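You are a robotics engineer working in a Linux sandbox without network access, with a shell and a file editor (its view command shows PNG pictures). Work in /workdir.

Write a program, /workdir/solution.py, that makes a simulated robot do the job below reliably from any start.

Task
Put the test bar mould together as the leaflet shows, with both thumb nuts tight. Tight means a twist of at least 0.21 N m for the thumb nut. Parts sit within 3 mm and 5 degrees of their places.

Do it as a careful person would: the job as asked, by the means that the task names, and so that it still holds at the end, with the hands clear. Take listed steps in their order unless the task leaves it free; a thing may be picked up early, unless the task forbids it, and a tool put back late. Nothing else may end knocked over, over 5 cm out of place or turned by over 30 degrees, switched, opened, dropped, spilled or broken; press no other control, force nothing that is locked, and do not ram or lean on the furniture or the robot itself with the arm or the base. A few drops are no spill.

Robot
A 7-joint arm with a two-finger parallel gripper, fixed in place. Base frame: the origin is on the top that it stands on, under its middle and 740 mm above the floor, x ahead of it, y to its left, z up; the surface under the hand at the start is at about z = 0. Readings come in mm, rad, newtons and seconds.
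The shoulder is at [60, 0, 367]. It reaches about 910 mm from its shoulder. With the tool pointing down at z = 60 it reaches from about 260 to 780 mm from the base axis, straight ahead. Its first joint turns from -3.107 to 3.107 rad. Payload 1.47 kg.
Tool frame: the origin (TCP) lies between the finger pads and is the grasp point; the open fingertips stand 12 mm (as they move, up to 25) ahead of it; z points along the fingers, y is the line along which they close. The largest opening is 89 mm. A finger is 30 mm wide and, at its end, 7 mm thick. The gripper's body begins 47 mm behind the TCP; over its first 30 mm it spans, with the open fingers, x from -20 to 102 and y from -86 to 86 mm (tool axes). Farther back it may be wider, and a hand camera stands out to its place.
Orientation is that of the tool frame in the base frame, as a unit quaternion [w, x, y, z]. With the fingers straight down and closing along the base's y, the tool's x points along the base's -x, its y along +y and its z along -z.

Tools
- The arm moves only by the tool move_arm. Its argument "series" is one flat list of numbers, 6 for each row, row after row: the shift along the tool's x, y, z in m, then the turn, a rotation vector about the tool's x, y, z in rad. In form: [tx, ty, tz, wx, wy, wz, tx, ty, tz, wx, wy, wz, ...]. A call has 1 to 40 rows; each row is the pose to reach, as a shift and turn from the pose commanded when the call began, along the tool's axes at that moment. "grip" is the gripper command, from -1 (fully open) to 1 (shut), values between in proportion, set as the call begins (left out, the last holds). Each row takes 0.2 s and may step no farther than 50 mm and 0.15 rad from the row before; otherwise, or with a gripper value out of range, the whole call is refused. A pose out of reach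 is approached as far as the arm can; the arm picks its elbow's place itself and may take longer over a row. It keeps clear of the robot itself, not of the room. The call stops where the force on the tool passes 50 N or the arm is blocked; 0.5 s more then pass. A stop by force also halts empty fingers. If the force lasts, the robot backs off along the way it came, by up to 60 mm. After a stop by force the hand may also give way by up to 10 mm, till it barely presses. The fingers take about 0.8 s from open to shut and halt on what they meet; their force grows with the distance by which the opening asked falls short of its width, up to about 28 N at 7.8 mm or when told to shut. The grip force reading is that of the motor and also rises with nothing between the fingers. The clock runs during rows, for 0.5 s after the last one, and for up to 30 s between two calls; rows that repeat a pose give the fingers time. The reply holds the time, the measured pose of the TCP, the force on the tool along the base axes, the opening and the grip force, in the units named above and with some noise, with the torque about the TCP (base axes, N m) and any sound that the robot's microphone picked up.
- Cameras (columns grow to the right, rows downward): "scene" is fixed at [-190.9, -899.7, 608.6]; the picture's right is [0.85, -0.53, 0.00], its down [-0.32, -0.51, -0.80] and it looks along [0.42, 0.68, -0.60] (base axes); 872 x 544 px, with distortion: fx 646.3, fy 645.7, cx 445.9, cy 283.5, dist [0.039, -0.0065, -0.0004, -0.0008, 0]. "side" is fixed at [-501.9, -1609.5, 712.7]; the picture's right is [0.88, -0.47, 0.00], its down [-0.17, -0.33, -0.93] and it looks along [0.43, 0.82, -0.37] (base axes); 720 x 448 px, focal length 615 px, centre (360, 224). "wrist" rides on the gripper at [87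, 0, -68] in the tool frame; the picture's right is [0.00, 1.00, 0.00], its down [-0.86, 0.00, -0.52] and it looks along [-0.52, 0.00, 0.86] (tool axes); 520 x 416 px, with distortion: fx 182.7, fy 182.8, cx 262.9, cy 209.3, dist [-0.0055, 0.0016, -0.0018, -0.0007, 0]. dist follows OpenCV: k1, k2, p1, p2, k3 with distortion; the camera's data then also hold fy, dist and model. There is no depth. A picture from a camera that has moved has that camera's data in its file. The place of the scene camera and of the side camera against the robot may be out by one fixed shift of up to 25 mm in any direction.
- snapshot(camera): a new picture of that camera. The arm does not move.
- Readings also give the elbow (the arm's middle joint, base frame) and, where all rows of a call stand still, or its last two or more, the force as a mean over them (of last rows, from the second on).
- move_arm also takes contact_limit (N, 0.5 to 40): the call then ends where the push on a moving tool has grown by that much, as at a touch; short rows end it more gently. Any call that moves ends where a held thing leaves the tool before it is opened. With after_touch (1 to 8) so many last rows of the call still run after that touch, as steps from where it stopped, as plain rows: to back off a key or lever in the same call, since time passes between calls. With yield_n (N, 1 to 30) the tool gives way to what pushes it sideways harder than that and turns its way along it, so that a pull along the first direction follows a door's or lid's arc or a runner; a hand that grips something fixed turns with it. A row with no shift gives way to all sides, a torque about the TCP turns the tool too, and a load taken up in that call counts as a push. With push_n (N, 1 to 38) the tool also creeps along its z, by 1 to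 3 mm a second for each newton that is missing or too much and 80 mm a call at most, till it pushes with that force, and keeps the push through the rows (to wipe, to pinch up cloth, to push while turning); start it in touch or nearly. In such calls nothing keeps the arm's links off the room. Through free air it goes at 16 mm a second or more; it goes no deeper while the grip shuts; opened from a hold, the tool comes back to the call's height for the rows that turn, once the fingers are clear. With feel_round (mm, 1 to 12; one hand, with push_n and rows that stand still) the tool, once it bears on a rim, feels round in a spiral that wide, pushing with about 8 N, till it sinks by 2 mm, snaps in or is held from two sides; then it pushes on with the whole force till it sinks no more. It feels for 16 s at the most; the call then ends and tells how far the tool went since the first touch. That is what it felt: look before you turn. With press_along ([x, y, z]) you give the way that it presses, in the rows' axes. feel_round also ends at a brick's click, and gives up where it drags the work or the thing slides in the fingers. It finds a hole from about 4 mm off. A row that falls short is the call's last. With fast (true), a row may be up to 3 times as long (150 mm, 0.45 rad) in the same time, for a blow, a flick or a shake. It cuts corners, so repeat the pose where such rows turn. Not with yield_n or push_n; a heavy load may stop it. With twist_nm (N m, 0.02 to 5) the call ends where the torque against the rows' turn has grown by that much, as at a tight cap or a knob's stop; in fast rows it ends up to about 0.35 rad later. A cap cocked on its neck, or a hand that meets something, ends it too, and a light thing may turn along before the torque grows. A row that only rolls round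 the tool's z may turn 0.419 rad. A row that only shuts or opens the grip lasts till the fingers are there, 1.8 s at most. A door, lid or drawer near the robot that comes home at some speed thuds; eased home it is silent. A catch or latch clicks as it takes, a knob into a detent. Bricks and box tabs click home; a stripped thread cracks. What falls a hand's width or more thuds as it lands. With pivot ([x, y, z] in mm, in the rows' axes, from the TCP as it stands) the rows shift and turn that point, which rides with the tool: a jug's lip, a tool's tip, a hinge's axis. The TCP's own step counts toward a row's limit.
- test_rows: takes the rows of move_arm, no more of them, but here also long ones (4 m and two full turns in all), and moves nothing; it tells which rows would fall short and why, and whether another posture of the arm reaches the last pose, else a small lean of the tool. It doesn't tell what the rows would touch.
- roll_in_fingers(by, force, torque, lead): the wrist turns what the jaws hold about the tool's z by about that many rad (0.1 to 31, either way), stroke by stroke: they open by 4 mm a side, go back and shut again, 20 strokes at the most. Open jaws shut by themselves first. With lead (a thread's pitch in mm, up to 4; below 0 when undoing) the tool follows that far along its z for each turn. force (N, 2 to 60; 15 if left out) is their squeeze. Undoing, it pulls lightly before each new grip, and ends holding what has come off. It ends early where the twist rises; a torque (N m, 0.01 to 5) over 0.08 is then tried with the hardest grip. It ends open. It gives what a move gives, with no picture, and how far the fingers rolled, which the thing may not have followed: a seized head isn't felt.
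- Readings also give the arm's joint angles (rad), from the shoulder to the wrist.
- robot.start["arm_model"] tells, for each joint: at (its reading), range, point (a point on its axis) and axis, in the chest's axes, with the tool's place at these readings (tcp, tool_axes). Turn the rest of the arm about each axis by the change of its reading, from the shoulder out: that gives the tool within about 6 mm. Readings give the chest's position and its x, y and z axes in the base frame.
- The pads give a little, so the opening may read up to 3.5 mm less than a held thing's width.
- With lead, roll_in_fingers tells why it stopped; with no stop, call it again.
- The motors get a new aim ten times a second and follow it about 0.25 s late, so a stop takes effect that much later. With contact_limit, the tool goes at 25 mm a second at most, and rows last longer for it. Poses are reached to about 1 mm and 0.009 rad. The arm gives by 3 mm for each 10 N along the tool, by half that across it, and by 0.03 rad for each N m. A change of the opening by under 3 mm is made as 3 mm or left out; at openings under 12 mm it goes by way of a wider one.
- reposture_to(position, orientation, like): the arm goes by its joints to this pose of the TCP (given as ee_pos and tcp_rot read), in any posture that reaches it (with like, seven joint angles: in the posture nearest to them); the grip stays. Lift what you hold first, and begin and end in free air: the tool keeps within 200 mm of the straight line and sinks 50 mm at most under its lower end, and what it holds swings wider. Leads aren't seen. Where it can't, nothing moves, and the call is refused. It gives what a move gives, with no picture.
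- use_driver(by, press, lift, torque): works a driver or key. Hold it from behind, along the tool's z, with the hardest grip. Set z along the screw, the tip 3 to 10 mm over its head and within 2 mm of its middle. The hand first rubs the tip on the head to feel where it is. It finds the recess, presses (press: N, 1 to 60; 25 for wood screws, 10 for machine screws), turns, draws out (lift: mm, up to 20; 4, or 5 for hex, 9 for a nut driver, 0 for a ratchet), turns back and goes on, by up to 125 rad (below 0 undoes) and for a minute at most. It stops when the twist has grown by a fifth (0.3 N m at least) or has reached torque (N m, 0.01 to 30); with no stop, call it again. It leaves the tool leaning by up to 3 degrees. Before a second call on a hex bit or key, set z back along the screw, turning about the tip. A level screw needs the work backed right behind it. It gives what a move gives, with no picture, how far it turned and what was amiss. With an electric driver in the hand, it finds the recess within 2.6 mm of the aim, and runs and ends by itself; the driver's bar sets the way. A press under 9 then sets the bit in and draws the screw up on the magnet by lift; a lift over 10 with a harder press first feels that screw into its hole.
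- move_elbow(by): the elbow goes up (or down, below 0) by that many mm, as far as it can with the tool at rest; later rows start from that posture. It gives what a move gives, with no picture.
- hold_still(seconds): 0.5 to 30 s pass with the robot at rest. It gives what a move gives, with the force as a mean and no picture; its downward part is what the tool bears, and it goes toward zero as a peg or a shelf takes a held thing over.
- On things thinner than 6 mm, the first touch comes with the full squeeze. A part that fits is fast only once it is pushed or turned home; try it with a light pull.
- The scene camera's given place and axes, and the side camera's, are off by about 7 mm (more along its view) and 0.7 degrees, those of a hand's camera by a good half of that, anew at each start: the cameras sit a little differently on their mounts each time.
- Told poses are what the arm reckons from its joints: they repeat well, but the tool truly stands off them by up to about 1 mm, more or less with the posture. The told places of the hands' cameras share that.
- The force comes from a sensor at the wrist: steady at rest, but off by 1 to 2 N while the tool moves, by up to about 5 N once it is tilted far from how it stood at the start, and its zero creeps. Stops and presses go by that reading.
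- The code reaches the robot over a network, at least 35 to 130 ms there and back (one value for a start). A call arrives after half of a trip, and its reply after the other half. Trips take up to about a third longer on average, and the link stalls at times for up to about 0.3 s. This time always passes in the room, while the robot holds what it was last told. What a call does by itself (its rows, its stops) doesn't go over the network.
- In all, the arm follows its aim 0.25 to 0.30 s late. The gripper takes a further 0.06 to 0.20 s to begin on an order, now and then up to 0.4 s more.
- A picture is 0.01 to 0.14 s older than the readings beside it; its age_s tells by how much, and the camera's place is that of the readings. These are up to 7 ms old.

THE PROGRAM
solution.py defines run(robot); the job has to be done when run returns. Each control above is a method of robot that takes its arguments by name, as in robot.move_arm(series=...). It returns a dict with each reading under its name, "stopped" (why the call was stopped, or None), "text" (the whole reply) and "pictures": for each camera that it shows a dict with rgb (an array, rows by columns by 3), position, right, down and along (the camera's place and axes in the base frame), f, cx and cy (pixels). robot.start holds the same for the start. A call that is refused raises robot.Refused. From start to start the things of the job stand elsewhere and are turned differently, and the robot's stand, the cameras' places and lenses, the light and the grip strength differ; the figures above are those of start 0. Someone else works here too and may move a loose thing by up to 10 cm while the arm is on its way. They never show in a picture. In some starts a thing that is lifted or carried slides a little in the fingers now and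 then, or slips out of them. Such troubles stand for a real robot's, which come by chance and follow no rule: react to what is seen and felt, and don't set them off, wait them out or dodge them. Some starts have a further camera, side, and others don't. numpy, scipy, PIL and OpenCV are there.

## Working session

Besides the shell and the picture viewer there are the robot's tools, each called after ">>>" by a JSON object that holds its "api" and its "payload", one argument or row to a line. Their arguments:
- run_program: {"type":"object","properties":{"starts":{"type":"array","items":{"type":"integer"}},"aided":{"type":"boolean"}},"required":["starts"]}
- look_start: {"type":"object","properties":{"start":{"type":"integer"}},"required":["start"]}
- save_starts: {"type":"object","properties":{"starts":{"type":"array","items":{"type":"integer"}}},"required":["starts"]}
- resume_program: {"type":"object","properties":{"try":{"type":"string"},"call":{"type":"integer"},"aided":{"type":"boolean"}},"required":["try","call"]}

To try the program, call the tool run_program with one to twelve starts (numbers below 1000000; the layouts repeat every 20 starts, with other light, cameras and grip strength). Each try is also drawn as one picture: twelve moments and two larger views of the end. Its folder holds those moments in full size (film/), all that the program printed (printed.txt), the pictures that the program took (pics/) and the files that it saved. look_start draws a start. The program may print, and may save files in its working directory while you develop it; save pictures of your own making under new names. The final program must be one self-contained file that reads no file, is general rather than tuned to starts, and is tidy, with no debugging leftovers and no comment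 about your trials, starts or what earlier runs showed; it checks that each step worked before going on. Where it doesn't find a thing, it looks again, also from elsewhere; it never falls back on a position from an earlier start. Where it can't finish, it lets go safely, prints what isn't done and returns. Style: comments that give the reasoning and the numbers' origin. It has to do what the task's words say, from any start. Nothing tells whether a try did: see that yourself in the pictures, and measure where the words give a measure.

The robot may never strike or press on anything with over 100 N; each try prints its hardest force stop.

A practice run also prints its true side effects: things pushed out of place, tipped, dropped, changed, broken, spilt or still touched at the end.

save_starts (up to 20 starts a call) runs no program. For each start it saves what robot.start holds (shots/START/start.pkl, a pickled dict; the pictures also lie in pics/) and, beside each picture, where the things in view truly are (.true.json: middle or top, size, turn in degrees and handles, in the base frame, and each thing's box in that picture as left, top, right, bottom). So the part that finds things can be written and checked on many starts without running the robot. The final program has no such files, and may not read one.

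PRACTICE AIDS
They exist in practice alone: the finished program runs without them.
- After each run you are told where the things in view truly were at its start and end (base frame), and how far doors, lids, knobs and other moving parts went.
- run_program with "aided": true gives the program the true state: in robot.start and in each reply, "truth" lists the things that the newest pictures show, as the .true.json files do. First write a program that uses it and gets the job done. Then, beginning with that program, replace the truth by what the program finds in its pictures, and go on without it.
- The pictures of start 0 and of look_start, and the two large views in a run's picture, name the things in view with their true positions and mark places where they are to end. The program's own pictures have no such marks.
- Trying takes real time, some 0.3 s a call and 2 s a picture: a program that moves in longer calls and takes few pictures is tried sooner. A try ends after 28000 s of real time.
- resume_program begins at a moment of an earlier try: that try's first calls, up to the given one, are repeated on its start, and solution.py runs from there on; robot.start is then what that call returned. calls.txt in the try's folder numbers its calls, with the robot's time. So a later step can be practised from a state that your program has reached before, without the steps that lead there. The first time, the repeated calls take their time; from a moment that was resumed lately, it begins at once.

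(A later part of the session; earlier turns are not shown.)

>>> {"api": "run_program", "payload": {
  "starts": [0,1,2,3,8,10,11,13,14,17],
  "aided": true
}}

```text
start 0: the program ran to its end; ended at 776 s after 568 calls; force stops 0; side effects: none; picture: runs/028_start0/film.png
truly, at the start (base frame, mm): slotted end bar middle [190.0, -66.0, 11.0], turned -88.0 degrees; clamp strap middle [366.0, 59.0, 5.0], turned -90.0 degrees; slotted end bar middle [243.0, -5.0, 11.0], turned -89.0 degrees; clamp strap middle [321.0, 147.0, 5.0], turned -98.0 degrees; divider strip middle [261.0, -468.0, 23.0], turned -82.0 degrees; divider strip middle [293.0, -463.0, 23.0], turned -82.0 degrees; divider strip middle [325.0, -459.0, 23.0], turned -82.0 degrees; divider strip middle [356.0, -454.0, 23.0], turned -82.0 degrees; divider strip middle [388.0, -450.0, 23.0], turned -82.0 degrees; stop block middle [199.0, -500.0, 19.0], turned -119.0 degrees; stop block middle [139.0, -530.0, 19.0], turned -117.0 degrees; stop block middle [241.0, -569.0, 19.0], turned -57.0 degrees; thumb nut middle [195.0, -652.0, 9.0], turned -110.0 degrees; thumb nut middle [356.0, -587.0, 9.0], turned -82.0 degrees; mould base plate middle [240.0, -250.0, 33.0], turned -90.0 degrees; divider holder middle [325.0, -459.0, 10.0], turned -82.0 degrees
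truly, at the end (base frame, mm): slotted end bar middle [240.0, -328.0, 29.0], turned -90.0 degrees; clamp strap middle [241.0, -173.0, 45.0], turned -90.0 degrees; slotted end bar middle [240.0, -173.0, 29.0], turned 90.0 degrees; clamp strap middle [241.0, -328.0, 45.0], turned -90.0 degrees; divider strip middle [214.0, -251.0, 29.0], turned -90.0 degrees; divider strip middle [240.0, -249.0, 29.0], turned -90.0 degrees; divider strip middle [266.0, -251.0, 29.0], turned -90.0 degrees; divider strip middle [292.0, -251.0, 29.0], turned -90.0 degrees; divider strip middle [188.0, -251.0, 29.0], turned -89.0 degrees; stop block middle [253.0, -241.0, 37.0], turned -180.0 degrees; stop block middle [226.0, -265.0, 37.0], turned -180.0 degrees; stop block middle [201.0, -290.0, 37.0], turned 90.0 degrees; thumb nut middle [240.0, -173.0, 59.0], turned 45.0 degrees; thumb nut middle [240.0, -327.0, 59.0], turned 41.0 degrees; mould base plate middle [240.0, -250.0, 33.0], turned -90.0 degrees; divider holder middle [324.0, -459.0, 10.0], turned -82.0 degrees
Done.

start 1: the program crashed; ended at 629 s after 462 calls; force stops 0; side effects: none; picture: runs/028_start1/film.png
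truly, at the start (base frame, mm): slotted end bar middle [186.0, 310.0, 11.0], turned -85.0 degrees; clamp strap middle [159.0, 467.0, 5.0], turned -90.0 degrees; slotted end bar middle [251.0, 387.0, 11.0], turned -96.0 degrees; clamp strap middle [172.0, 535.0, 5.0], turned -101.0 degrees; divider strip middle [233.0, -84.0, 23.0], turned -101.0 degrees; divider strip middle [265.0, -91.0, 23.0], turned -101.0 degrees; divider strip middle [296.0, -97.0, 23.0], turned -101.0 degrees; divider strip middle [328.0, -103.0, 23.0], turned -101.0 degrees; divider strip middle [359.0, -110.0, 23.0], turned -101.0 degrees; stop block middle [163.0, -212.0, 19.0], turned -99.0 degrees; stop block middle [139.0, -153.0, 19.0], turned -91.0 degrees; stop block middle [267.0, -203.0, 19.0], turned -54.0 degrees; thumb nut middle [84.0, -198.0, 9.0], turned -54.0 degrees; thumb nut middle [332.0, -281.0, 9.0], turned -67.0 degrees; leaflet middle [493.0, 218.0, 133.0], turned -99.0 degrees; divider holder middle [296.0, -97.0, 10.0], turned -101.0 degrees
truly, at the end (base frame, mm): slotted end bar middle [241.0, 228.0, 29.0], turned 90.0 degrees; clamp strap middle [241.0, 227.0, 45.0], turned 90.0 degrees; slotted end bar middle [239.0, 72.0, 29.0], turned -90.0 degrees; clamp strap middle [240.0, 73.0, 45.0], turned -90.0 degrees; divider strip middle [292.0, 149.0, 29.0], turned 89.0 degrees; divider strip middle [266.0, 149.0, 29.0], turned 90.0 degrees; divider strip middle [240.0, 151.0, 29.0], turned 90.0 degrees; divider strip middle [215.0, 151.0, 29.0], turned 89.0 degrees; divider strip middle [188.0, 151.0, 29.0], turned 89.0 degrees; stop block middle [202.0, 110.0, 37.0], turned 0.0 degrees; stop block middle [254.0, 160.0, 37.0], turned 0.0 degrees; stop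 block middle [228.0, 136.0, 37.0], turned 0.0 degrees; thumb nut middle [84.0, -198.0, 9.0], turned -54.0 degrees; thumb nut middle [240.0, 73.0, 59.0], turned -14.0 degrees; mould base plate middle [240.0, 150.0, 33.0], turned -90.0 degrees; divider holder middle [296.0, -97.0, 10.0], turned -102.0 degrees
Traceback (most recent call last):
  File "solution.py", line 1665, in run
    job.assemble()
    ~~~~~~~~~~~~^^
  File "solution.py", line 1658, in assemble
    self.persist(self.tighten, seat)
    ~~~~~~~~~~~~^^^^^^^^^^^^^^^^^^^^
  File "solution.py", line 1639, in persist
    return step(*arguments)
  File "solution.py", line 1599, in tighten
    arm.move(start, turn=0.41)
    ~~~~~~~~^^^^^^^^^^^^^^^^^^
  File "solution.py", line 321, in move
    self.read(self.robot.move_arm(series=self.series(now), **options))
              ~~~~~~~~~~~~~~~~~~~^^^^^^^^^^^^^^^^^^^^^^^^^^^^^^^^^^^^
  File "solution.py", line 1683, in f
    try: out = getattr(s.r, n)(**k)
               ~~~~~~~~~~~~~~~^^^^^
Refused: row 1 steps farther than a row can; nothing moved

start 2: the program ran to its end; ended at 525 s after 318 calls; force stops 0; side effects: none; picture: runs/028_start2/film.png
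truly, at the start (base frame, mm): slotted end bar middle [344.0, 231.0, 11.0], turned -87.0 degrees; clamp strap middle [352.0, 356.0, 5.0], turned -79.0 degrees; slotted end bar middle [171.0, 287.0, 11.0], turned -71.0 degrees; clamp strap middle [141.0, 416.0, 5.0], turned -82.0 degrees; divider strip middle [89.0, -215.0, 23.0], turned -68.0 degrees; divider strip middle [119.0, -203.0, 23.0], turned -68.0 degrees; divider strip middle [148.0, -191.0, 23.0], turned -68.0 degrees; divider strip middle [178.0, -179.0, 23.0], turned -68.0 degrees; divider strip middle [208.0, -168.0, 23.0], turned -68.0 degrees; stop block middle [134.0, -332.0, 19.0], turned -118.0 degrees; stop block middle [181.0, -322.0, 19.0], turned -92.0 degrees; stop block middle [356.0, -236.0, 19.0], turned -66.0 degrees; thumb nut middle [84.0, -352.0, 9.0], turned -97.0 degrees; thumb nut middle [369.0, -337.0, 9.0], turned -90.0 degrees; leaflet middle [587.0, 104.0, 133.0], turned -85.0 degrees; mould base plate middle [240.0, 50.0, 33.0], turned -90.0 degrees
truly, at the end (base frame, mm): slotted end bar middle [239.0, -26.0, 29.0], turned -90.0 degrees; clamp strap middle [352.0, 356.0, 5.0], turned -79.0 degrees; slotted end bar middle [287.0, 75.0, 29.0], turned -106.0 degrees; clamp strap middle [141.0, 416.0, 5.0], turned -82.0 degrees; divider strip middle [89.0, -215.0, 23.0], turned -68.0 degrees; divider strip middle [119.0, -203.0, 23.0], turned -68.0 degrees; divider strip middle [148.0, -191.0, 23.0], turned -68.0 degrees; divider strip middle [178.0, -179.0, 23.0], turned -68.0 degrees; divider strip middle [208.0, -168.0, 23.0], turned -68.0 degrees; stop block middle [134.0, -332.0, 19.0], turned -118.0 degrees; stop block middle [181.0, -322.0, 19.0], turned -92.0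 degrees; stop block middle [356.0, -236.0, 19.0], turned -66.0 degrees; thumb nut middle [84.0, -352.0, 9.0], turned -97.0 degrees; thumb nut middle [369.0, -337.0, 9.0], turned -90.0 degrees; divider holder middle [148.0, -191.0, 10.0], turned -68.0 degrees; mould base plate middle [240.0, 50.0, 33.0], turned -90.0 degrees
! slip? reposture_to 119.2 [192. 295. 115.] [251.  62. 114.] 0.0 []
Trying again: stopped on the way: the held thing left the tool; the commanded pose is now the measured one
! dropped end bar [273.  69.  85.] 0.0
Trying again: no end bar was found
Trying again: no end bar was found
Trying again: no end bar was found
Trying again: no end bar was found
Trying again: no end bar was found
Trying again: no end bar was found
Trying again: no end bar was found
Trying again: no end bar was found
Trying again: no end bar was found
Not done: gave up after ten attempts

start 3: the program ran to its end; ended at 818 s after 585 calls; force stops 0; side effects: none; picture: runs/028_start3/film.png
truly, at the start (base frame, mm): slotted end bar middle [205.0, -96.0, 11.0], turned -96.0 degrees; clamp strap middle [249.0, 45.0, 5.0], turned -97.0 degrees; slotted end bar middle [262.0, -30.0, 11.0], turned -86.0 degrees; clamp strap middle [200.0, 140.0, 5.0], turned -59.0 degrees; divider strip middle [229.0, -492.0, 23.0], turned -92.0 degrees; divider strip middle [260.0, -493.0, 23.0], turned -92.0 degrees; divider strip middle [292.0, -494.0, 23.0], turned -92.0 degrees; divider strip middle [324.0, -495.0, 23.0], turned -92.0 degrees; divider strip middle [356.0, -496.0, 23.0], turned -92.0 degrees; stop block middle [104.0, -627.0, 19.0], turned -83.0 degrees; stop block middle [184.0, -642.0, 19.0], turned -68.0 degrees; stop block middle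 [407.0, -574.0, 19.0], turned -53.0 degrees; thumb nut middle [317.0, -651.0, 9.0], turned -66.0 degrees; thumb nut middle [159.0, -550.0, 9.0], turned -100.0 degrees; divider holder middle [292.0, -494.0, 10.0], turned -92.0 degrees; mould base plate middle [240.0, -250.0, 33.0], turned -90.0 degrees
truly, at the end (base frame, mm): slotted end bar middle [239.0, -327.0, 29.0], turned -90.0 degrees; clamp strap middle [239.0, -326.0, 45.0], turned -90.0 degrees; slotted end bar middle [239.0, -172.0, 29.0], turned 90.0 degrees; clamp strap middle [239.0, -172.0, 45.0], turned -90.0 degrees; divider strip middle [188.0, -249.0, 29.0], turned 90.0 degrees; divider strip middle [266.0, -248.0, 29.0], turned -90.0 degrees; divider strip middle [291.0, -251.0, 29.0], turned 90.0 degrees; divider strip middle [240.0, -248.0, 29.0], turned -90.0 degrees; divider strip middle [214.0, -248.0, 29.0], turned 90.0 degrees; stop block middle [253.0, -239.0, 37.0], turned 0.0 degrees; stop block middle [200.0, -290.0, 37.0], turned -180.0 degrees; stop block middle [227.0, -265.0, 37.0], turned 0.0 degrees; thumb nut middle [240.0, -327.0, 59.0], turned -43.0 degrees; thumb nut middle [239.0, -173.0, 59.0], turned 71.0 degrees; mould base plate middle [239.0, -250.0, 33.0], turned -90.0 degrees; divider holder middle [292.0, -494.0, 10.0], turned -92.0 degrees
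Done.

start 8: the program ran to its end; ended at 725 s after 559 calls; force stops 0; side effects: none; picture: runs/028_start8/film.png
truly, at the start (base frame, mm): slotted end bar middle [334.0, 126.0, 11.0], turned -36.0 degrees; clamp strap middle [221.0, 173.0, 5.0], turned -32.0 degrees; slotted end bar middle [196.0, 0.0, 11.0], turned -48.0 degrees; clamp strap middle [173.0, 331.0, 5.0], turned -17.0 degrees; divider strip middle [518.0, -184.0, 23.0], turned -65.0 degrees; divider strip middle [547.0, -170.0, 23.0], turned -65.0 degrees; divider strip middle [575.0, -156.0, 23.0], turned -65.0 degrees; divider strip middle [604.0, -143.0, 23.0], turned -65.0 degrees; divider strip middle [633.0, -129.0, 23.0], turned -65.0 degrees; stop block middle [422.0, -300.0, 19.0], turned -30.0 degrees; stop block middle [619.0, -352.0, 19.0], turned -17.0 degrees; stop block middle [681.0, -85.0, 19.0], turned -41.0 degrees; thumb nut middle [526.0, -348.0, 9.0], turned -67.0 degrees; thumb nut middle [733.0, -307.0, 9.0], turned -81.0 degrees; mould base plate middle [382.0, -42.0, 33.0], turned -45.0 degrees; divider holder middle [575.0, -156.0, 10.0], turned -65.0 degrees
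truly, at the end (base frame, mm): slotted end bar middle [327.0, 12.0, 29.0], turned 135.0 degrees; clamp strap middle [437.0, -97.0, 45.0], turned -45.0 degrees; slotted end bar middle [436.0, -97.0, 29.0], turned -45.0 degrees; clamp strap middle [328.0, 11.0, 45.0], turned 135.0 degrees; divider strip middle [381.0, -42.0, 29.0], turned 135.0 degrees; divider strip middle [420.0, -6.0, 29.0], turned -45.0 degrees; divider strip middle [401.0, -25.0, 29.0], turned -45.0 degrees; divider strip middle [362.0, -60.0, 29.0], turned -45.0 degrees; divider strip middle [344.0, -78.0, 29.0], turned -45.0 degrees; stop block middle [384.0, -27.0, 37.0], turned -45.0 degrees; stop block middle [383.0, -63.0, 37.0], turned 45.0 degrees; stop block middle [382.0, -98.0, 37.0], turned 45.0 degrees; thumb nut middle [327.0, 12.0, 59.0], turned -35.0 degrees; thumb nut middle [436.0, -97.0, 59.0], turned -115.0 degrees; mould base plate middle [382.0, -42.0, 33.0], turned -45.0 degrees; divider holder middle [575.0, -156.0, 10.0], turned -65.0 degrees
! slip? move_arm 434.7 [ 526. -348.   31.] [ 525. -348.   97.] 0.0 []
! dropped thumb nut [ 524. -346.   66.] 0.0
Trying again: the thumb nut has left the fingers
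Done.

start 10: the program ran to its end; ended at 894 s after 636 calls; force stops 0; side effects: none; picture: runs/028_start10/film.png
truly, at the start (base frame, mm): slotted end bar middle [236.0, -39.0, 11.0], turned -89.0 degrees; clamp strap middle [272.0, 123.0, 5.0], turned -88.0 degrees; slotted end bar middle [193.0, 55.0, 11.0], turned -85.0 degrees; clamp strap middle [323.0, 222.0, 5.0], turned -107.0 degrees; divider strip middle [148.0, -413.0, 23.0], turned -95.0 degrees; divider strip middle [180.0, -415.0, 23.0], turned -95.0 degrees; divider strip middle [212.0, -418.0, 23.0], turned -95.0 degrees; divider strip middle [244.0, -421.0, 23.0], turned -95.0 degrees; divider strip middle [276.0, -423.0, 23.0], turned -95.0 degrees; stop block middle [179.0, -534.0, 19.0], turned -132.0 degrees; stop block middle [203.0, -579.0, 19.0], turned -92.0 degrees; stop block middle [355.0, -533.0, 19.0], turned -47.0 degrees; thumb nut middle [54.0, -580.0, 9.0], turned -117.0 degrees; thumb nut middle [157.0, -626.0, 9.0], turned -59.0 degrees; divider holder middle [212.0, -418.0, 10.0], turned -95.0 degrees; leaflet middle [475.0, -280.0, 133.0], turned -84.0 degrees
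truly, at the end (base frame, mm): slotted end bar middle [240.0, -277.0, 29.0], turned -90.0 degrees; clamp strap middle [272.0, 123.0, 5.0], turned -88.0 degrees; slotted end bar middle [240.0, -122.0, 29.0], turned 90.0 degrees; clamp strap middle [323.0, 222.0, 5.0], turned -107.0 degrees; divider strip middle [189.0, -201.0, 29.0], turned -90.0 degrees; divider strip middle [214.0, -199.0, 29.0], turned -90.0 degrees; divider strip middle [240.0, -199.0, 29.0], turned -90.0 degrees; divider strip middle [292.0, -199.0, 29.0], turned 90.0 degrees; divider strip middle [267.0, -199.0, 29.0], turned -90.0 degrees; stop block middle [227.0, -216.0, 37.0], turned -180.0 degrees; stop block middle [232.0, -324.0, 9.0], turned 87.0 degrees; stop block middle [202.0, -240.0, 37.0], turned 180.0 degrees; thumb nut middle [54.0, -580.0, 9.0], turned -117.0 degrees; thumb nut middle [157.0, -626.0, 9.0], turned -59.0 degrees; divider holder middle [212.0, -418.0, 10.0], turned -95.0 degrees; leaflet middle [475.0, -280.0, 133.0], turned -84.0 degrees
Trying again: the arm fell short of a pose
Trying again: the arm fell short of a pose
Trying again: no clear way to [ 200. -240.  139.]
! slip? reposture_to 418.7 [ 202. -581.  141.] [ 266. -329.  157.] 0.0 ['heard: thud']
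Trying again: stopped on the way: the held thing left the tool; the commanded pose is now the measured one
! dropped stop block [ 265. -331.  101.] 0.0
Trying again: a part is no longer where it was
Trying again: no stop block was found
Trying again: no stop block was found
Trying again: no stop block was found
Trying again: no stop block was found
Trying again: no stop block was found
Trying again: no stop block was found
Trying again: no stop block was found
Trying again: no stop block was found
Trying again: no stop block was found
Not done: gave up after ten attempts

start 11: the program ran to its end; ended at 893 s after 626 calls; force stops 0; side effects: none; picture: runs/028_start11/film.png
truly, at the start (base frame, mm): slotted end bar middle [612.0, -341.0, 11.0], turned 135.0 degrees; clamp strap middle [804.0, -366.0, 5.0], turned 129.0 degrees; slotted end bar middle [757.0, -298.0, 11.0], turned 121.0 degrees; clamp strap middle [704.0, -504.0, 5.0], turned 108.0 degrees; divider strip middle [411.0, 13.0, 23.0], turned 120.0 degrees; divider strip middle [384.0, -3.0, 23.0], turned 120.0 degrees; divider strip middle [356.0, -19.0, 23.0], turned 120.0 degrees; divider strip middle [328.0, -35.0, 23.0], turned 120.0 degrees; divider strip middle [301.0, -51.0, 23.0], turned 120.0 degrees; stop block middle [379.0, 149.0, 19.0], turned 107.0 degrees; stop block middle [243.0, 81.0, 19.0], turned 99.0 degrees; stop block middle [207.0, -25.0, 19.0], turned -174.0 degrees; thumb nut middle [291.0, 204.0, 9.0], turned 152.0 degrees; thumb nut middle [164.0, 52.0, 9.0], turned 140.0 degrees; leaflet middle [313.0, -508.0, 133.0], turned 140.0 degrees; mould base plate middle [502.0, -205.0, 33.0], turned 135.0 degrees
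truly, at the end (base frame, mm): slotted end bar middle [447.0, -151.0, 29.0], turned 135.0 degrees; clamp strap middle [557.0, -260.0, 45.0], turned -45.0 degrees; slotted end bar middle [556.0, -260.0, 29.0], turned -45.0 degrees; clamp strap middle [448.0, -151.0, 45.0], turned -45.0 degrees; divider strip middle [484.0, -225.0, 29.0], turned -45.0 degrees; divider strip middle [466.0, -243.0, 29.0], turned 135.0 degrees; divider strip middle [519.0, -186.0, 29.0], turned -45.0 degrees; divider strip middle [501.0, -204.0, 29.0], turned 135.0 degrees; divider strip middle [538.0, -168.0, 29.0], turned 135.0 degrees; stop block middle [500.0, -221.0, 37.0], turned 135.0 degrees; stop block middle [501.0, -186.0, 37.0], turned -45.0 degrees; stop block middle [501.0, -150.0, 37.0], turned 135.0 degrees; thumb nut middle [448.0, -151.0, 59.0], turned -113.0 degrees; thumb nut middle [556.0, -260.0, 59.0], turned 114.0 degrees; mould base plate middle [502.0, -205.0, 33.0], turned 135.0 degrees; divider holder middle [356.0, -19.0, 10.0], turned 120.0 degrees
! slip? move_arm 188.9 [414.  10.  53.] [413.  10. 128.] 0.0 []
! dropped divider [413.  10.  85.] 0.0
Trying again: the divider has left the fingers
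Done.

start 13: the program ran to its end; ended at 723 s after 548 calls; force stops 0; side effects: none; picture: runs/028_start13/film.png
truly, at the start (base frame, mm): slotted end bar middle [193.0, -182.0, 11.0], turned -100.0 degrees; clamp strap middle [197.0, -16.0, 5.0], turned -90.0 degrees; slotted end bar middle [197.0, -93.0, 11.0], turned -87.0 degrees; clamp strap middle [307.0, 50.0, 5.0], turned -82.0 degrees; divider strip middle [170.0, -560.0, 23.0], turned -88.0 degrees; divider strip middle [202.0, -559.0, 23.0], turned -88.0 degrees; divider strip middle [233.0, -558.0, 23.0], turned -88.0 degrees; divider strip middle [265.0, -557.0, 23.0], turned -88.0 degrees; divider strip middle [297.0, -556.0, 23.0], turned -88.0 degrees; stop block middle [66.0, -715.0, 19.0], turned -88.0 degrees; stop block middle [247.0, -696.0, 19.0], turned -87.0 degrees; stop block middle [405.0, -709.0, 19.0], turned -61.0 degrees; thumb nut middle [124.0, -712.0, 9.0], turned -86.0 degrees; thumb nut middle [166.0, -772.0, 9.0], turned -103.0 degrees; mould base plate middle [240.0, -350.0, 33.0], turned -90.0 degrees; divider holder middle [233.0, -558.0, 10.0], turned -88.0 degrees
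truly, at the end (base frame, mm): slotted end bar middle [240.0, -428.0, 29.0], turned -90.0 degrees; clamp strap middle [241.0, -273.0, 45.0], turned -90.0 degrees; slotted end bar middle [240.0, -272.0, 29.0], turned 90.0 degrees; clamp strap middle [240.0, -427.0, 45.0], turned -90.0 degrees; divider strip middle [266.0, -349.0, 29.0], turned -90.0 degrees; divider strip middle [240.0, -351.0, 29.0], turned 90.0 degrees; divider strip middle [188.0, -351.0, 29.0], turned -90.0 degrees; divider strip middle [215.0, -351.0, 29.0], turned -90.0 degrees; divider strip middle [292.0, -351.0, 29.0], turned -90.0 degrees; stop block middle [201.0, -391.0, 37.0], turned -90.0 degrees; stop block middle [227.0, -365.0, 37.0], turned 0.0 degrees; stop block middle [254.0, -340.0, 37.0], turned 0.0 degrees; thumb nut middle [240.0, -427.0, 59.0], turned -83.0 degrees; thumb nut middle [240.0, -273.0, 59.0], turned 130.0 degrees; mould base plate middle [240.0, -350.0, 33.0], turned -90.0 degrees; divider holder middle [233.0, -558.0, 10.0], turned -88.0 degrees
Done.

start 14: the program ran to its end; ended at 973 s after 555 calls; force stops 1, the hardest at 55 N; side effects: none; picture: runs/028_start14/film.png
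truly, at the start (base frame, mm): slotted end bar middle [212.0, 110.0, 11.0], turned -85.0 degrees; clamp strap middle [107.0, 272.0, 5.0], turned -91.0 degrees; slotted end bar middle [334.0, 211.0, 11.0], turned -87.0 degrees; clamp strap middle [279.0, 382.0, 5.0], turned -71.0 degrees; divider strip middle [97.0, -271.0, 23.0], turned -107.0 degrees; divider strip middle [128.0, -280.0, 23.0], turned -107.0 degrees; divider strip middle [158.0, -289.0, 23.0], turned -107.0 degrees; divider strip middle [189.0, -299.0, 23.0], turned -107.0 degrees; divider strip middle [220.0, -308.0, 23.0], turned -107.0 degrees; stop block middle [258.0, -451.0, 19.0], turned -131.0 degrees; stop block middle [286.0, -330.0, 19.0], turned -93.0 degrees; stop block middle [301.0, -440.0, 19.0], turned -67.0 degrees; thumb nut middle [173.0, -459.0, 9.0], turned -99.0 degrees; thumb nut middle [348.0, -448.0, 9.0], turned -67.0 degrees; leaflet middle [471.0, -172.0, 133.0], turned -94.0 degrees; mould base plate middle [240.0, -50.0, 33.0], turned -90.0 degrees
truly, at the end (base frame, mm): slotted end bar middle [240.0, 26.0, 29.0], turned 90.0 degrees; clamp strap middle [240.0, 26.0, 45.0], turned -90.0 degrees; slotted end bar middle [241.0, -128.0, 29.0], turned -90.0 degrees; clamp strap middle [241.0, -128.0, 45.0], turned -90.0 degrees; divider strip middle [188.0, -51.0, 29.0], turned -90.0 degrees; divider strip middle [214.0, -51.0, 29.0], turned -90.0 degrees; divider strip middle [241.0, -51.0, 29.0], turned -90.0 degrees; divider strip middle [267.0, -51.0, 29.0], turned -90.0 degrees; divider strip middle [293.0, -51.0, 29.0], turned -90.0 degrees; stop block middle [201.0, -91.0, 37.0], turned -90.0 degrees; stop block middle [254.0, -41.0, 37.0], turned -90.0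 degrees; stop block middle [228.0, -66.0, 37.0], turned -90.0 degrees; thumb nut middle [299.0, -196.0, 13.0], turned -138.0 degrees; thumb nut middle [240.0, -127.0, 59.0], turned -93.0 degrees; mould base plate middle [240.0, -50.0, 33.0], turned -90.0 degrees; divider holder middle [158.0, -289.0, 10.0], turned -107.0 degrees
Trying again: no clear way to [238.  26. 123.]
Trying again: no clear way to [237.  26. 123.]
Trying again: stopped on the way: the force on the tool passed its limit at 55 N (the readings are from after the stop); the commanded pose is now the
! slip? reposture_to 526.9 [ 174. -460.  117.] [ 309. -149.  126.] 0.0 ['heard: thud']
Trying again: stopped on the way: the held thing left the tool; the commanded pose is now the measured one
Trying again: the arm fell short of a pose
! dropped thumb nut [ 311. -154.   97.] 0.0
Trying again: no way was found to take the thumb nut
Trying again: no way was found to take the thumb nut
Trying again: no way was found to take the thumb nut
Trying again: no way was found to take the thumb nut
Trying again: no way was found to take the thumb nut
Trying again: no way was found to take the thumb nut
Trying again: no way was found to take the thumb nut
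Trying again: no way was found to take the thumb nut
Trying again: no way was found to take the thumb nut
Trying again: no way was found to take the thumb nut
Not done: gave up after ten attempts

start 17: the program ran to its end; ended at 837 s after 553 calls; force stops 0; side effects: mould stop0 on the floor; picture: runs/028_start17/film.png
truly, at the start (base frame, mm): slotted end bar middle [241.0, 296.0, 11.0], turned -97.0 degrees; clamp strap middle [239.0, 465.0, 5.0], turned -97.0 degrees; slotted end bar middle [235.0, 386.0, 11.0], turned -101.0 degrees; clamp strap middle [110.0, 551.0, 5.0], turned -80.0 degrees; divider strip middle [175.0, -78.0, 23.0], turned -72.0 degrees; divider strip middle [206.0, -68.0, 23.0], turned -72.0 degrees; divider strip middle [236.0, -58.0, 23.0], turned -72.0 degrees; divider strip middle [266.0, -48.0, 23.0], turned -72.0 degrees; divider strip middle [297.0, -38.0, 23.0], turned -72.0 degrees; stop block middle [83.0, -157.0, 19.0], turned -128.0 degrees; stop block middle [241.0, -202.0, 19.0], turned -91.0 degrees; stop block middle [287.0, -175.0, 19.0], turned -93.0 degrees; thumb nut middle [74.0, -269.0, 9.0], turned -125.0 degrees; thumb nut middle [259.0, -248.0, 9.0], turned -91.0 degrees; leaflet middle [495.0, 130.0, 133.0], turned -81.0 degrees; mould base plate middle [240.0, 150.0, 33.0], turned -90.0 degrees
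truly, at the end (base frame, mm): slotted end bar middle [239.0, 72.0, 29.0], turned -90.0 degrees; clamp strap middle [239.0, 465.0, 5.0], turned -97.0 degrees; slotted end bar middle [239.0, 228.0, 29.0], turned 90.0 degrees; clamp strap middle [110.0, 551.0, 5.0], turned -80.0 degrees; divider strip middle [291.0, 143.0, 40.0], turned 90.0 degrees; divider strip middle [265.0, 149.0, 29.0], turned 90.0 degrees; divider strip middle [240.0, 149.0, 29.0], turned 90.0 degrees; divider strip middle [214.0, 151.0, 29.0], turned 90.0 degrees; divider strip middle [188.0, 151.0, 29.0], turned 90.0 degrees; stop block middle [-384.0, -596.0, -731.0], turned 54.0 degrees; stop block middle [202.0, 110.0, 37.0], turned 0.0 degrees; stop block middle [227.0, 135.0, 37.0], turned -90.0 degrees; thumb nut middle [74.0, -269.0, 9.0], turned -125.0 degrees; thumb nut middle [259.0, -248.0, 9.0], turned -91.0 degrees; divider holder middle [236.0, -58.0, 10.0], turned -72.0 degrees; leaflet middle [495.0, 130.0, 133.0], turned -81.0 degrees
Trying again: the fingers did not get round the end bar
Trying again: a part is no longer where it was
! slip? reposture_to 441.8 [  81. -259.  148.] [-146. -262.  251.] 0.0 ['heard: thud, thud']
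Trying again: stopped on the way: the held thing left the tool; the commanded pose is now the measured one
! slip? move_arm 443.3 [-146. -262.  251.] [-142. -263.  249.] 0.0 ['heard: thud']
! dropped stop block [-139. -263.  209.] 0.0
Trying again: no stop block was found
Trying again: no stop block was found
Trying again: no stop block was found
Trying again: no stop block was found
Trying again: no stop block was found
Trying again: no stop block was found
Trying again: no stop block was found
Trying again: no stop block was found
Trying again: no stop block was found
Not done: gave up after ten attempts
```

```bash
cd /workdir; for s in 14 10 17; do echo "#### $s"; grep -v "^confirm\|^sits\|^plate\|^grip\|^search" runs/028_start$s/log.txt | cut -c1-190 | grep -B7 -A2 "Trying again: \(no clear\|stopped on the way: the force\|the arm fell\|the fingers did\)" | head -48; done
```

```text
#### 14
hand [-0.20 -0.33 0.01|-0.000 0.005 -0.002] 0.95 124 plate [-0.20 -1.38 -0.93|-0.001 -0.000 0.001] 0.97 108
hand [-0.21 -0.28 -0.03|-0.000 0.005 -0.002] 0.97 125 plate [0.20 -1.27 -0.67|-0.000 0.011 -0.002] 0.91 59
down 50.3 feel 2.3 : it sank and bears again, or is h in short 2.3 [ 1.2  0.7 -2.1] [1.34 0.31 2.34|-0.001 0.011 -0.001] True
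== end bar @111.7 
plan 5.5 (211.7,109.8,-0.0|5.6) [1.61 0.00 -36.38|0.235 0.000 -3.133] (-77.0,0.0,18.0|-90.0) 0
hand [1.14 0.21 -2.75|-0.000 -0.006 -0.001] 0.96 123 plate [1.33 -0.33 1.66|0.005 -0.002 0.006] 1.00 112
joints [ 1.3  -0.49 -1.26  2.97  1.87 -0.5  -1.91]
Trying again: no clear way to [238.  26. 123.]
== setback @136.2 
hand [0.07 0.00 -0.11|-0.000 -0.002 -0.000] 0.96 123 plate [1.37 -0.62 1.59|0.004 -0.002 0.006] 0.98 112
joints [ 1.29 -0.51 -1.25  2.96  1.89 -0.52 -1.93]
Trying again: no clear way to [237.  26. 123.]
== setback @140.3 
hand [-0.12 0.11 -0.05|-0.000 0.001 -0.001] 0.97 124 plan 1.4 (333.8,211.8,0.0|90.0) [-3.37 -0.00 -31.76|-0.469 -0.000 -3.106] (-77.0,0.0,18.0|-90.0) 0
--
== clamp strap @472.7 
plan 6.2 (107.0,272.6,0.0|-1.3) [56.13 0.00 -28.08|0.000 -0.150 0.000] (-77.0,0.0,40.0|90.0) 0
hand [-0.07 -0.05 0.05|-0.000 0.002 -0.003] 1.00 106 plate [0.55 -0.11 1.51|-0.003 0.005 -0.000] 0.98 189
hand [-0.06 -0.06 0.05|-0.000 0.002 -0.003] 1.00 106 plate [0.77 0.04 1.71|-0.002 0.002 0.004] 0.83 212
down -0.2 in short -0.2 [-0.5  0.1  0.1] [0.00 0.23 -0.10|-0.001 0.002 0.003] True
== thumb nut @501.6 
plan 2.2 (349.0,-450.0,0.0|-59.7) [1.67 0.00 -32.78|0.000 -0.150 0.000] (77.0,0.0,56.0|60.0) 0
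Trying again: stopped on the way: the force on the tool passed its limit at 55 N (the readings are from after the stop); the commanded pose is now the measured one
== setback @509.2 
plan 2.2 (173.3,-461.6,-0.0|-89.9) [1.67 0.00 -32.78|0.000 -0.150 0.000] (77.0,0.0,56.0|60.0) 0
! slip? reposture_to 526.9 [ 174. -460.  117.] [ 309. -149.  126.] 0.0 ['heard: thud']
Trying again: stopped on the way: the held thing left the tool; the commanded pose is now the measured one
== setback @526.9 
SHORT [-0.52 -0.04 -0.04  2.74  0.05  0.58  0.24] 
joints allow a turn about the tool's z of: [2.793, -3.316]
chest position: [0.1, -0.2, 367.0]
chest axes: [[1.0, 0.0, 0.0], [0.0, 1.0, 0.0], [0.0, 0.
Trying again: the arm fell short of a pose
== setback @527.7 
! dropped thumb nut [ 311. -154.   97.] 0.0
#### 10
hand [0.98 -0.35 0.59|-0.000 -0.004 -0.001] 0.90 115 plate [-0.71 -1.30 -0.42|0.004 0.001 0.003] 0.95 136
hand [1.03 -0.39 0.63|-0.000 -0.005 0.000] 0.92 115 plate [-0.77 -1.03 -0.46|0.005 0.002 -0.001] 0.97 107
down 49.4 feel 2.4 : it sank and bears again, or is h in short 2.4 [-0.2  0.1 -2.7] [2.06 -0.92 2.34|0.003 0.000 0.003] True
== end bar @106.3 
plan 6.3 (193.7,55.9,0.0|5.3) [38.32 0.00 -30.38|0.000 0.150 0.000] (-77.0,0.0,18.0|-90.0) 0
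SHORT [ 0.84 -0.05  0.01  3.02  2.13 -0.12 -1.38] out of reach, approached as far as the arm can: row 3 (row 3: the arm can't take that pose from this posture; short by 9.0 mm and 0.0 rad)
joints allo
Trying again: the arm fell short of a pose
== setback @123.9 
plan 6.4 (193.0,55.2,-0.0|5.1) [38.32 0.00 -30.38|0.000 0.150 0.000] (-77.0,0.0,18.0|-90.0) 0
SHORT [ 0.99 -0.06 -0.14  3.02  2.14 -0.13 -1.4 ] out of reach, approached as far as the arm can: row 3 (row 3: the arm can't take that pose from this posture; short by 10.0 mm and 0.0 rad)
joints all
Trying again: the arm fell short of a pose
== setback @134.1 
plan 6.5 (192.7,54.9,-0.0|5.3) [38.32 0.00 -30.38|0.000 0.150 0.000] (-77.0,0.0,18.0|-90.0) 0
--
REF [ 216. -368.  168.] [-1.4  0.   0.5  2.7  1.5 -0.1  0.7] [-1.1 -0.1  0.2  2.8  0.6  0.2  1.5]
REF [ 200. -240.  139.] [-2.2 -0.6  1.3  2.8  1.   0.7  1.4] [-1.  -0.4  0.1  2.9  0.1  0.6  2.1]
REF [ 193. -363.  165.] [-1.5  0.1  0.6  2.6  1.9 -0.2  0.2] [-1.3 -0.1  0.3  2.7  1.1  0.1  1.1]
REF [ 200. -240.  139.] [-2.2 -0.6  1.3  2.8  1.   0.7  1.4] [-1.1 -0.3  0.1  2.7  0.1  0.7  2.1]
REF [ 229. -391.  183.] [-1.5  0.1  0.6  2.5  1.9 -0.1  0.3] [-1.3 -0.1  0.3  2.6  1.1  0.2  1.1]
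REF [ 200. -240.  139.] [-2.2 -0.6  1.3  2.8  1.   0.7  1.4] [-1.4 -0.6  0.4  2.9  0.3  0.8  1.9]
joints [-1.36 -0.54  0.33  2.39  0.18  1.27  2.02]
Trying again: no clear way to [ 200. -240.  139.]
== setback @390.0 11
hand [0.50 -0.31 -1.00|-0.000 -0.011 -0.000] 0.97 30 plate [-0.40 0.09 1.46|-0.000 0.006 0.000] 0.84 325
#### 17
base plate [('0.85', '(239.1,149.3,-0.0|90.3)'), ('0.47', '(243.3,206.9,0.0|90.2)')]
leaflet [('0.77', '(400.6,114.8,0.0|-80.5)'), ('0.56', '(414.9,30.7,0.0|-80.4)')]
pins [-64.3 -50. ]
mount [1.54 3.29 -1.44|0.001 0.001 -0.001] plate (239.9,149.8,0.0|-89.9) [0, 0, 0, 0, 0]
== end bar @54.5 
plan 0.5 (234.8,386.9,0.0|-11.2) [0.00 0.00 -28.42|0.000 0.000 0.000] (-77.0,0.0,18.0|-90.0) 0
stopped in row 8: the force on the tool changed by as much as was asked; the commanded pose now lies on the row's line, as far along as the tool got
Trying again: the fingers did not get round the end bar
== setback @84.8 
plan 0.5 (234.5,386.4,0.0|-11.2) [0.00 0.00 -28.42|0.000 0.000 0.000] (-77.0,0.0,18.0|-90.0) 0
```

View /workdir/runs/028_start17/film.png

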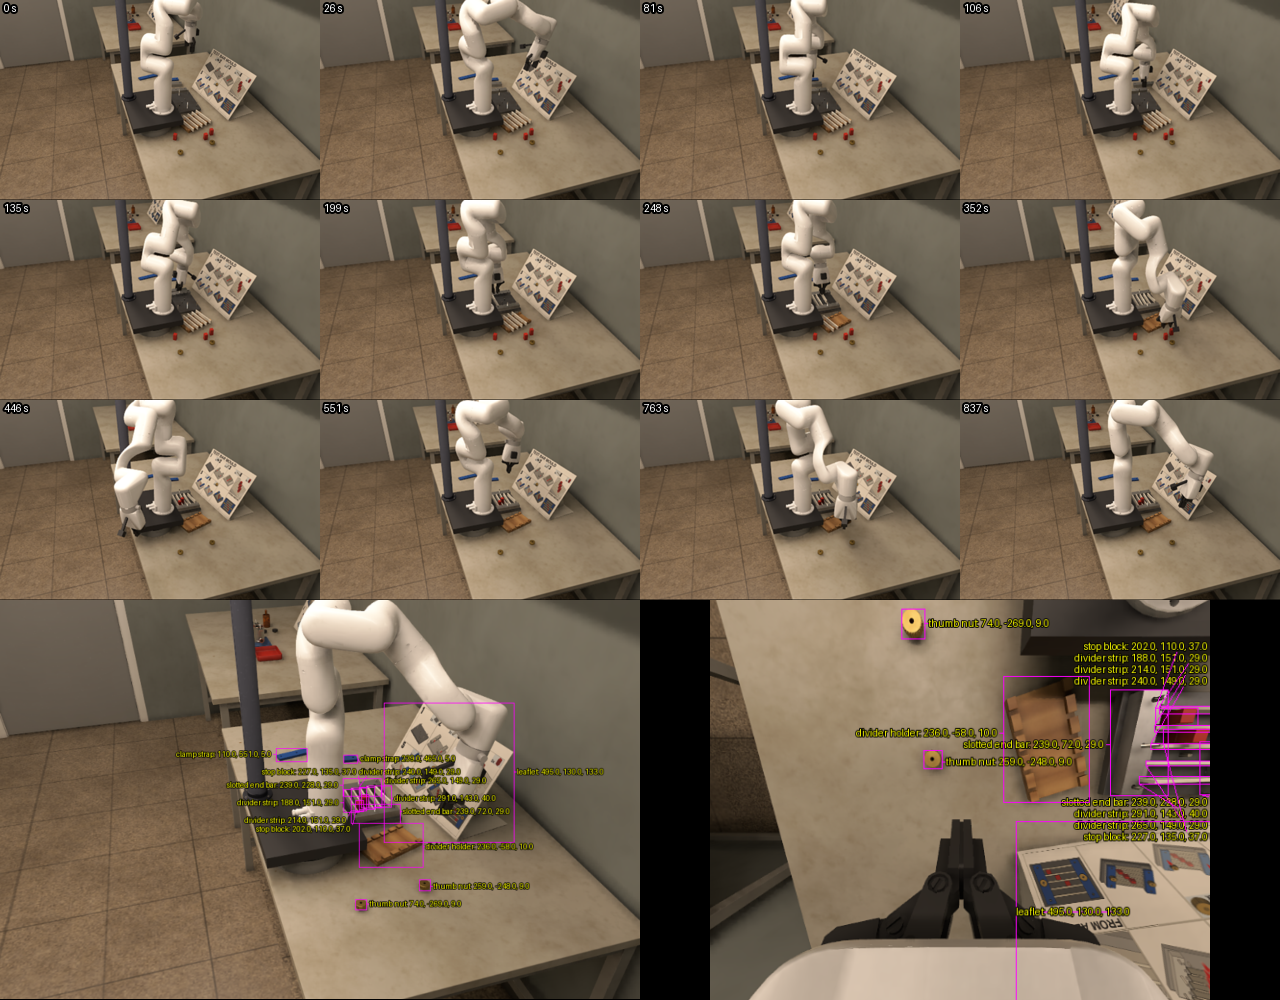

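```bash
cd /workdir; grep -v "^confirm\|^grip\|^search" runs/028_start17/log.txt | cut -c1-190 | grep -A22 "== divider @2[6-9]\|== divider @3" | head -40; echo; awk '$2>500 && $2<512' runs/028_start14/calls.txt; grep -A8 "thumb nut @501" runs/028_start14/log.txt | cut -c1-250; head -4 runs/028_start14/log.txt; cat t18.py
```

```text
== divider @261.1 
plan 4.3 (204.8,-68.3,11.5|-71.6) [19.96 0.00 -43.00|0.000 -0.300 0.000] (0.0,26.0,18.0|180.0) 0
hand [-0.40 -0.64 0.39|0.000 0.013 0.000] 0.96 26 plate [-1.04 0.41 1.24|0.002 -0.007 -0.000] 0.81 308
hand [-0.36 -0.62 0.49|0.000 0.013 -0.001] 0.92 26 plate [-0.26 0.31 0.47|0.003 -0.014 0.000] 0.74 281
end -1 along 3.1 False level False in short -1.0 [-0.4  0.6 -0.1] [-3.08 -0.20 -1.06|0.001 -0.001 0.001] False
plate [-0.40 0.27 0.32|0.002 -0.014 0.001] 0.84 295
sits divider [-0.75 -0.67 -0.26|0.000 -0.003 -0.004] 1.00
== divider @301.4 
plan 6.9 (174.3,-78.3,11.5|-71.5) [46.19 0.00 -43.84|0.000 -0.500 0.000] (0.0,52.0,18.0|180.0) 0
hand [10.00 -0.19 -17.76|0.000 -0.211 -0.002] 0.64 29 plate [0.28 -0.48 -0.30|-0.001 -0.010 -0.001] 0.88 306
hand [11.54 -0.51 -13.02|0.000 -0.220 0.001] 0.63 29 plate [-0.24 -0.30 0.12|-0.000 -0.006 0.000] 0.76 272
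end -1 along 3.3 False level False in short -1.3 [-0.5  0.  -0.2] [-3.46 0.01 -1.35|-0.003 -0.002 -0.001] False
plate [-2.03 -0.07 0.76|-0.002 -0.002 -0.002] 0.83 262
sits divider [-0.58 -0.84 0.29|0.000 -0.008 -0.001] 0.96
== stop block @345.1 
plan 1.6 (240.5,-202.6,0.0|-94.1) [1.45 0.00 -57.32|0.000 -0.300 0.000] (40.0,-39.0,18.0|90.0) 0
hand [0.54 -0.60 -0.01|0.000 -0.002 -0.000] 1.00 32 plate [-0.24 0.12 1.88|0.002 -0.002 -0.002] 0.95 282
hand [0.72 -0.52 0.19|0.000 0.014 0.000] 1.00 34 plate [-0.12 0.19 1.81|0.003 -0.002 -0.001] 0.85 269
down -1.4 in short -1.4 [-0.3 -0.4  0.5] [0.28 0.01 -1.42|-0.001 -0.001 -0.001] True
plate [0.15 -0.04 1.62|0.002 0.006 -0.004] 0.92 277
sits stop block [0.04 0.95 0.11|-0.001 -0.000 0.002] 0.97
== stop block @370.3 
plan 2.7 (286.6,-175.7,0.0|-4.4) [5.37 0.00 -55.96|0.000 -0.150 0.000] (15.0,-13.0,18.0|90.0) 0
hand [-0.02 -0.55 -0.06|-0.000 -0.005 -0.000] 1.00 27 plate [-0.60 0.38 2.18|-0.000 0.001 -0.001] 0.92 342
hand [0.19 -0.55 0.31|-0.000 -0.002 -0.000] 1.00 27 plate [-0.35 -0.05 1.89|0.000 -0.000 -0.001] 0.96 255
down -0.5 in short -0.5 [-0.5 -0.2 -0.3] [0.15 -0.18 -0.48|-0.002 0.002 0.001] True
plate [-0.23 0.21 1.90|0.001 0.001 -0.001] 0.90 262
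sits stop block [-0.38 0.74 -0.34|0.000 -0.002 -0.001] 1.00
== stop block @391.5 
plan 11.3 (82.0,-156.9,0.0|-126.5) [14.82 0.00 -38.78|0.000 -0.700 0.000] (-231.1,-0.4,-0.0|179.9) 0

380 500.4 s move_arm
381 501.6 s move_arm
382 501.6 s snapshot
383 502.7 s move_arm
384 504.6 s test_rows
385 504.7 s test_rows
386 505.8 s reposture_to
387 506.9 s reposture_to
388 508.2 s reposture_to
389 509.2 s reposture_to
390 510.4 s move_arm
391 511.4 s move_arm
== thumb nut @501.6 
plan 2.2 (349.0,-450.0,0.0|-59.7) [1.67 0.00 -32.78|0.000 -0.150 0.000] (77.0,0.0,56.0|60.0) 0
Trying again: stopped on the way: the force on the tool passed its limit at 55 N (the readings are from after the stop); the commanded pose is now the measured one
== setback @509.2 
plan 2.2 (173.3,-461.6,-0.0|-89.9) [1.67 0.00 -32.78|0.000 -0.150 0.000] (77.0,0.0,56.0|60.0) 0
confirm 1.00 38 [-2.24 0.80 0.00|0.000 -0.000 -0.000] 2
confirm 0.98 40 [-0.62 -0.17 0.35|0.000 -0.000 0.000] 2
grip 27.7 [ 0.3 -0.8  0.7] [1.04 0.01 0.88|0.005 0.001 0.005]
! slip? reposture_to 526.9 [ 174. -460.  117.] [ 309. -149.  126.] 0.0 ['heard: thud']
base plate [('0.86', '(238.3,-50.7,-0.0|90.0)'), ('0.48', '(237.4,-72.2,-0.0|90.2)')]
leaflet [('0.77', '(375.1,-164.3,0.0|-94.2)'), ('0.57', '(370.5,-252.1,0.0|-93.9)')]
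pins [-67.4 -49.3]
mount [-1.34 5.83 6.89|-0.001 -0.003 0.002] plate (240.4,-50.2,-0.0|-90.1) [0, 0, 0, 0, 0]
from core import *
import sys
# montage of wrist pictures by call numbers range
run=sys.argv[1]; F=wrist_files(run); idx=list(map(int,sys.argv[2].split(',')))
crop=list(map(int,sys.argv[3].split(','))) if len(sys.argv)>3 else [0,0,520,416]; sc=float(sys.argv[4]) if len(sys.argv)>4 else 1
ims=[cv2.resize(cv2.imread(F[i])[crop[1]:crop[3],crop[0]:crop[2]],None,fx=sc,fy=sc,interpolation=cv2.INTER_CUBIC) for i in idx]
n=max(1,int(1600//ims[0].shape[1])); 
while len(ims)%n and len(ims)>n: ims.append(ims[0]*0)
cv2.imwrite('v/a.png',np.vstack([np.hstack(ims[k:k+n]) for k in range(0,len(ims),n)]))
```

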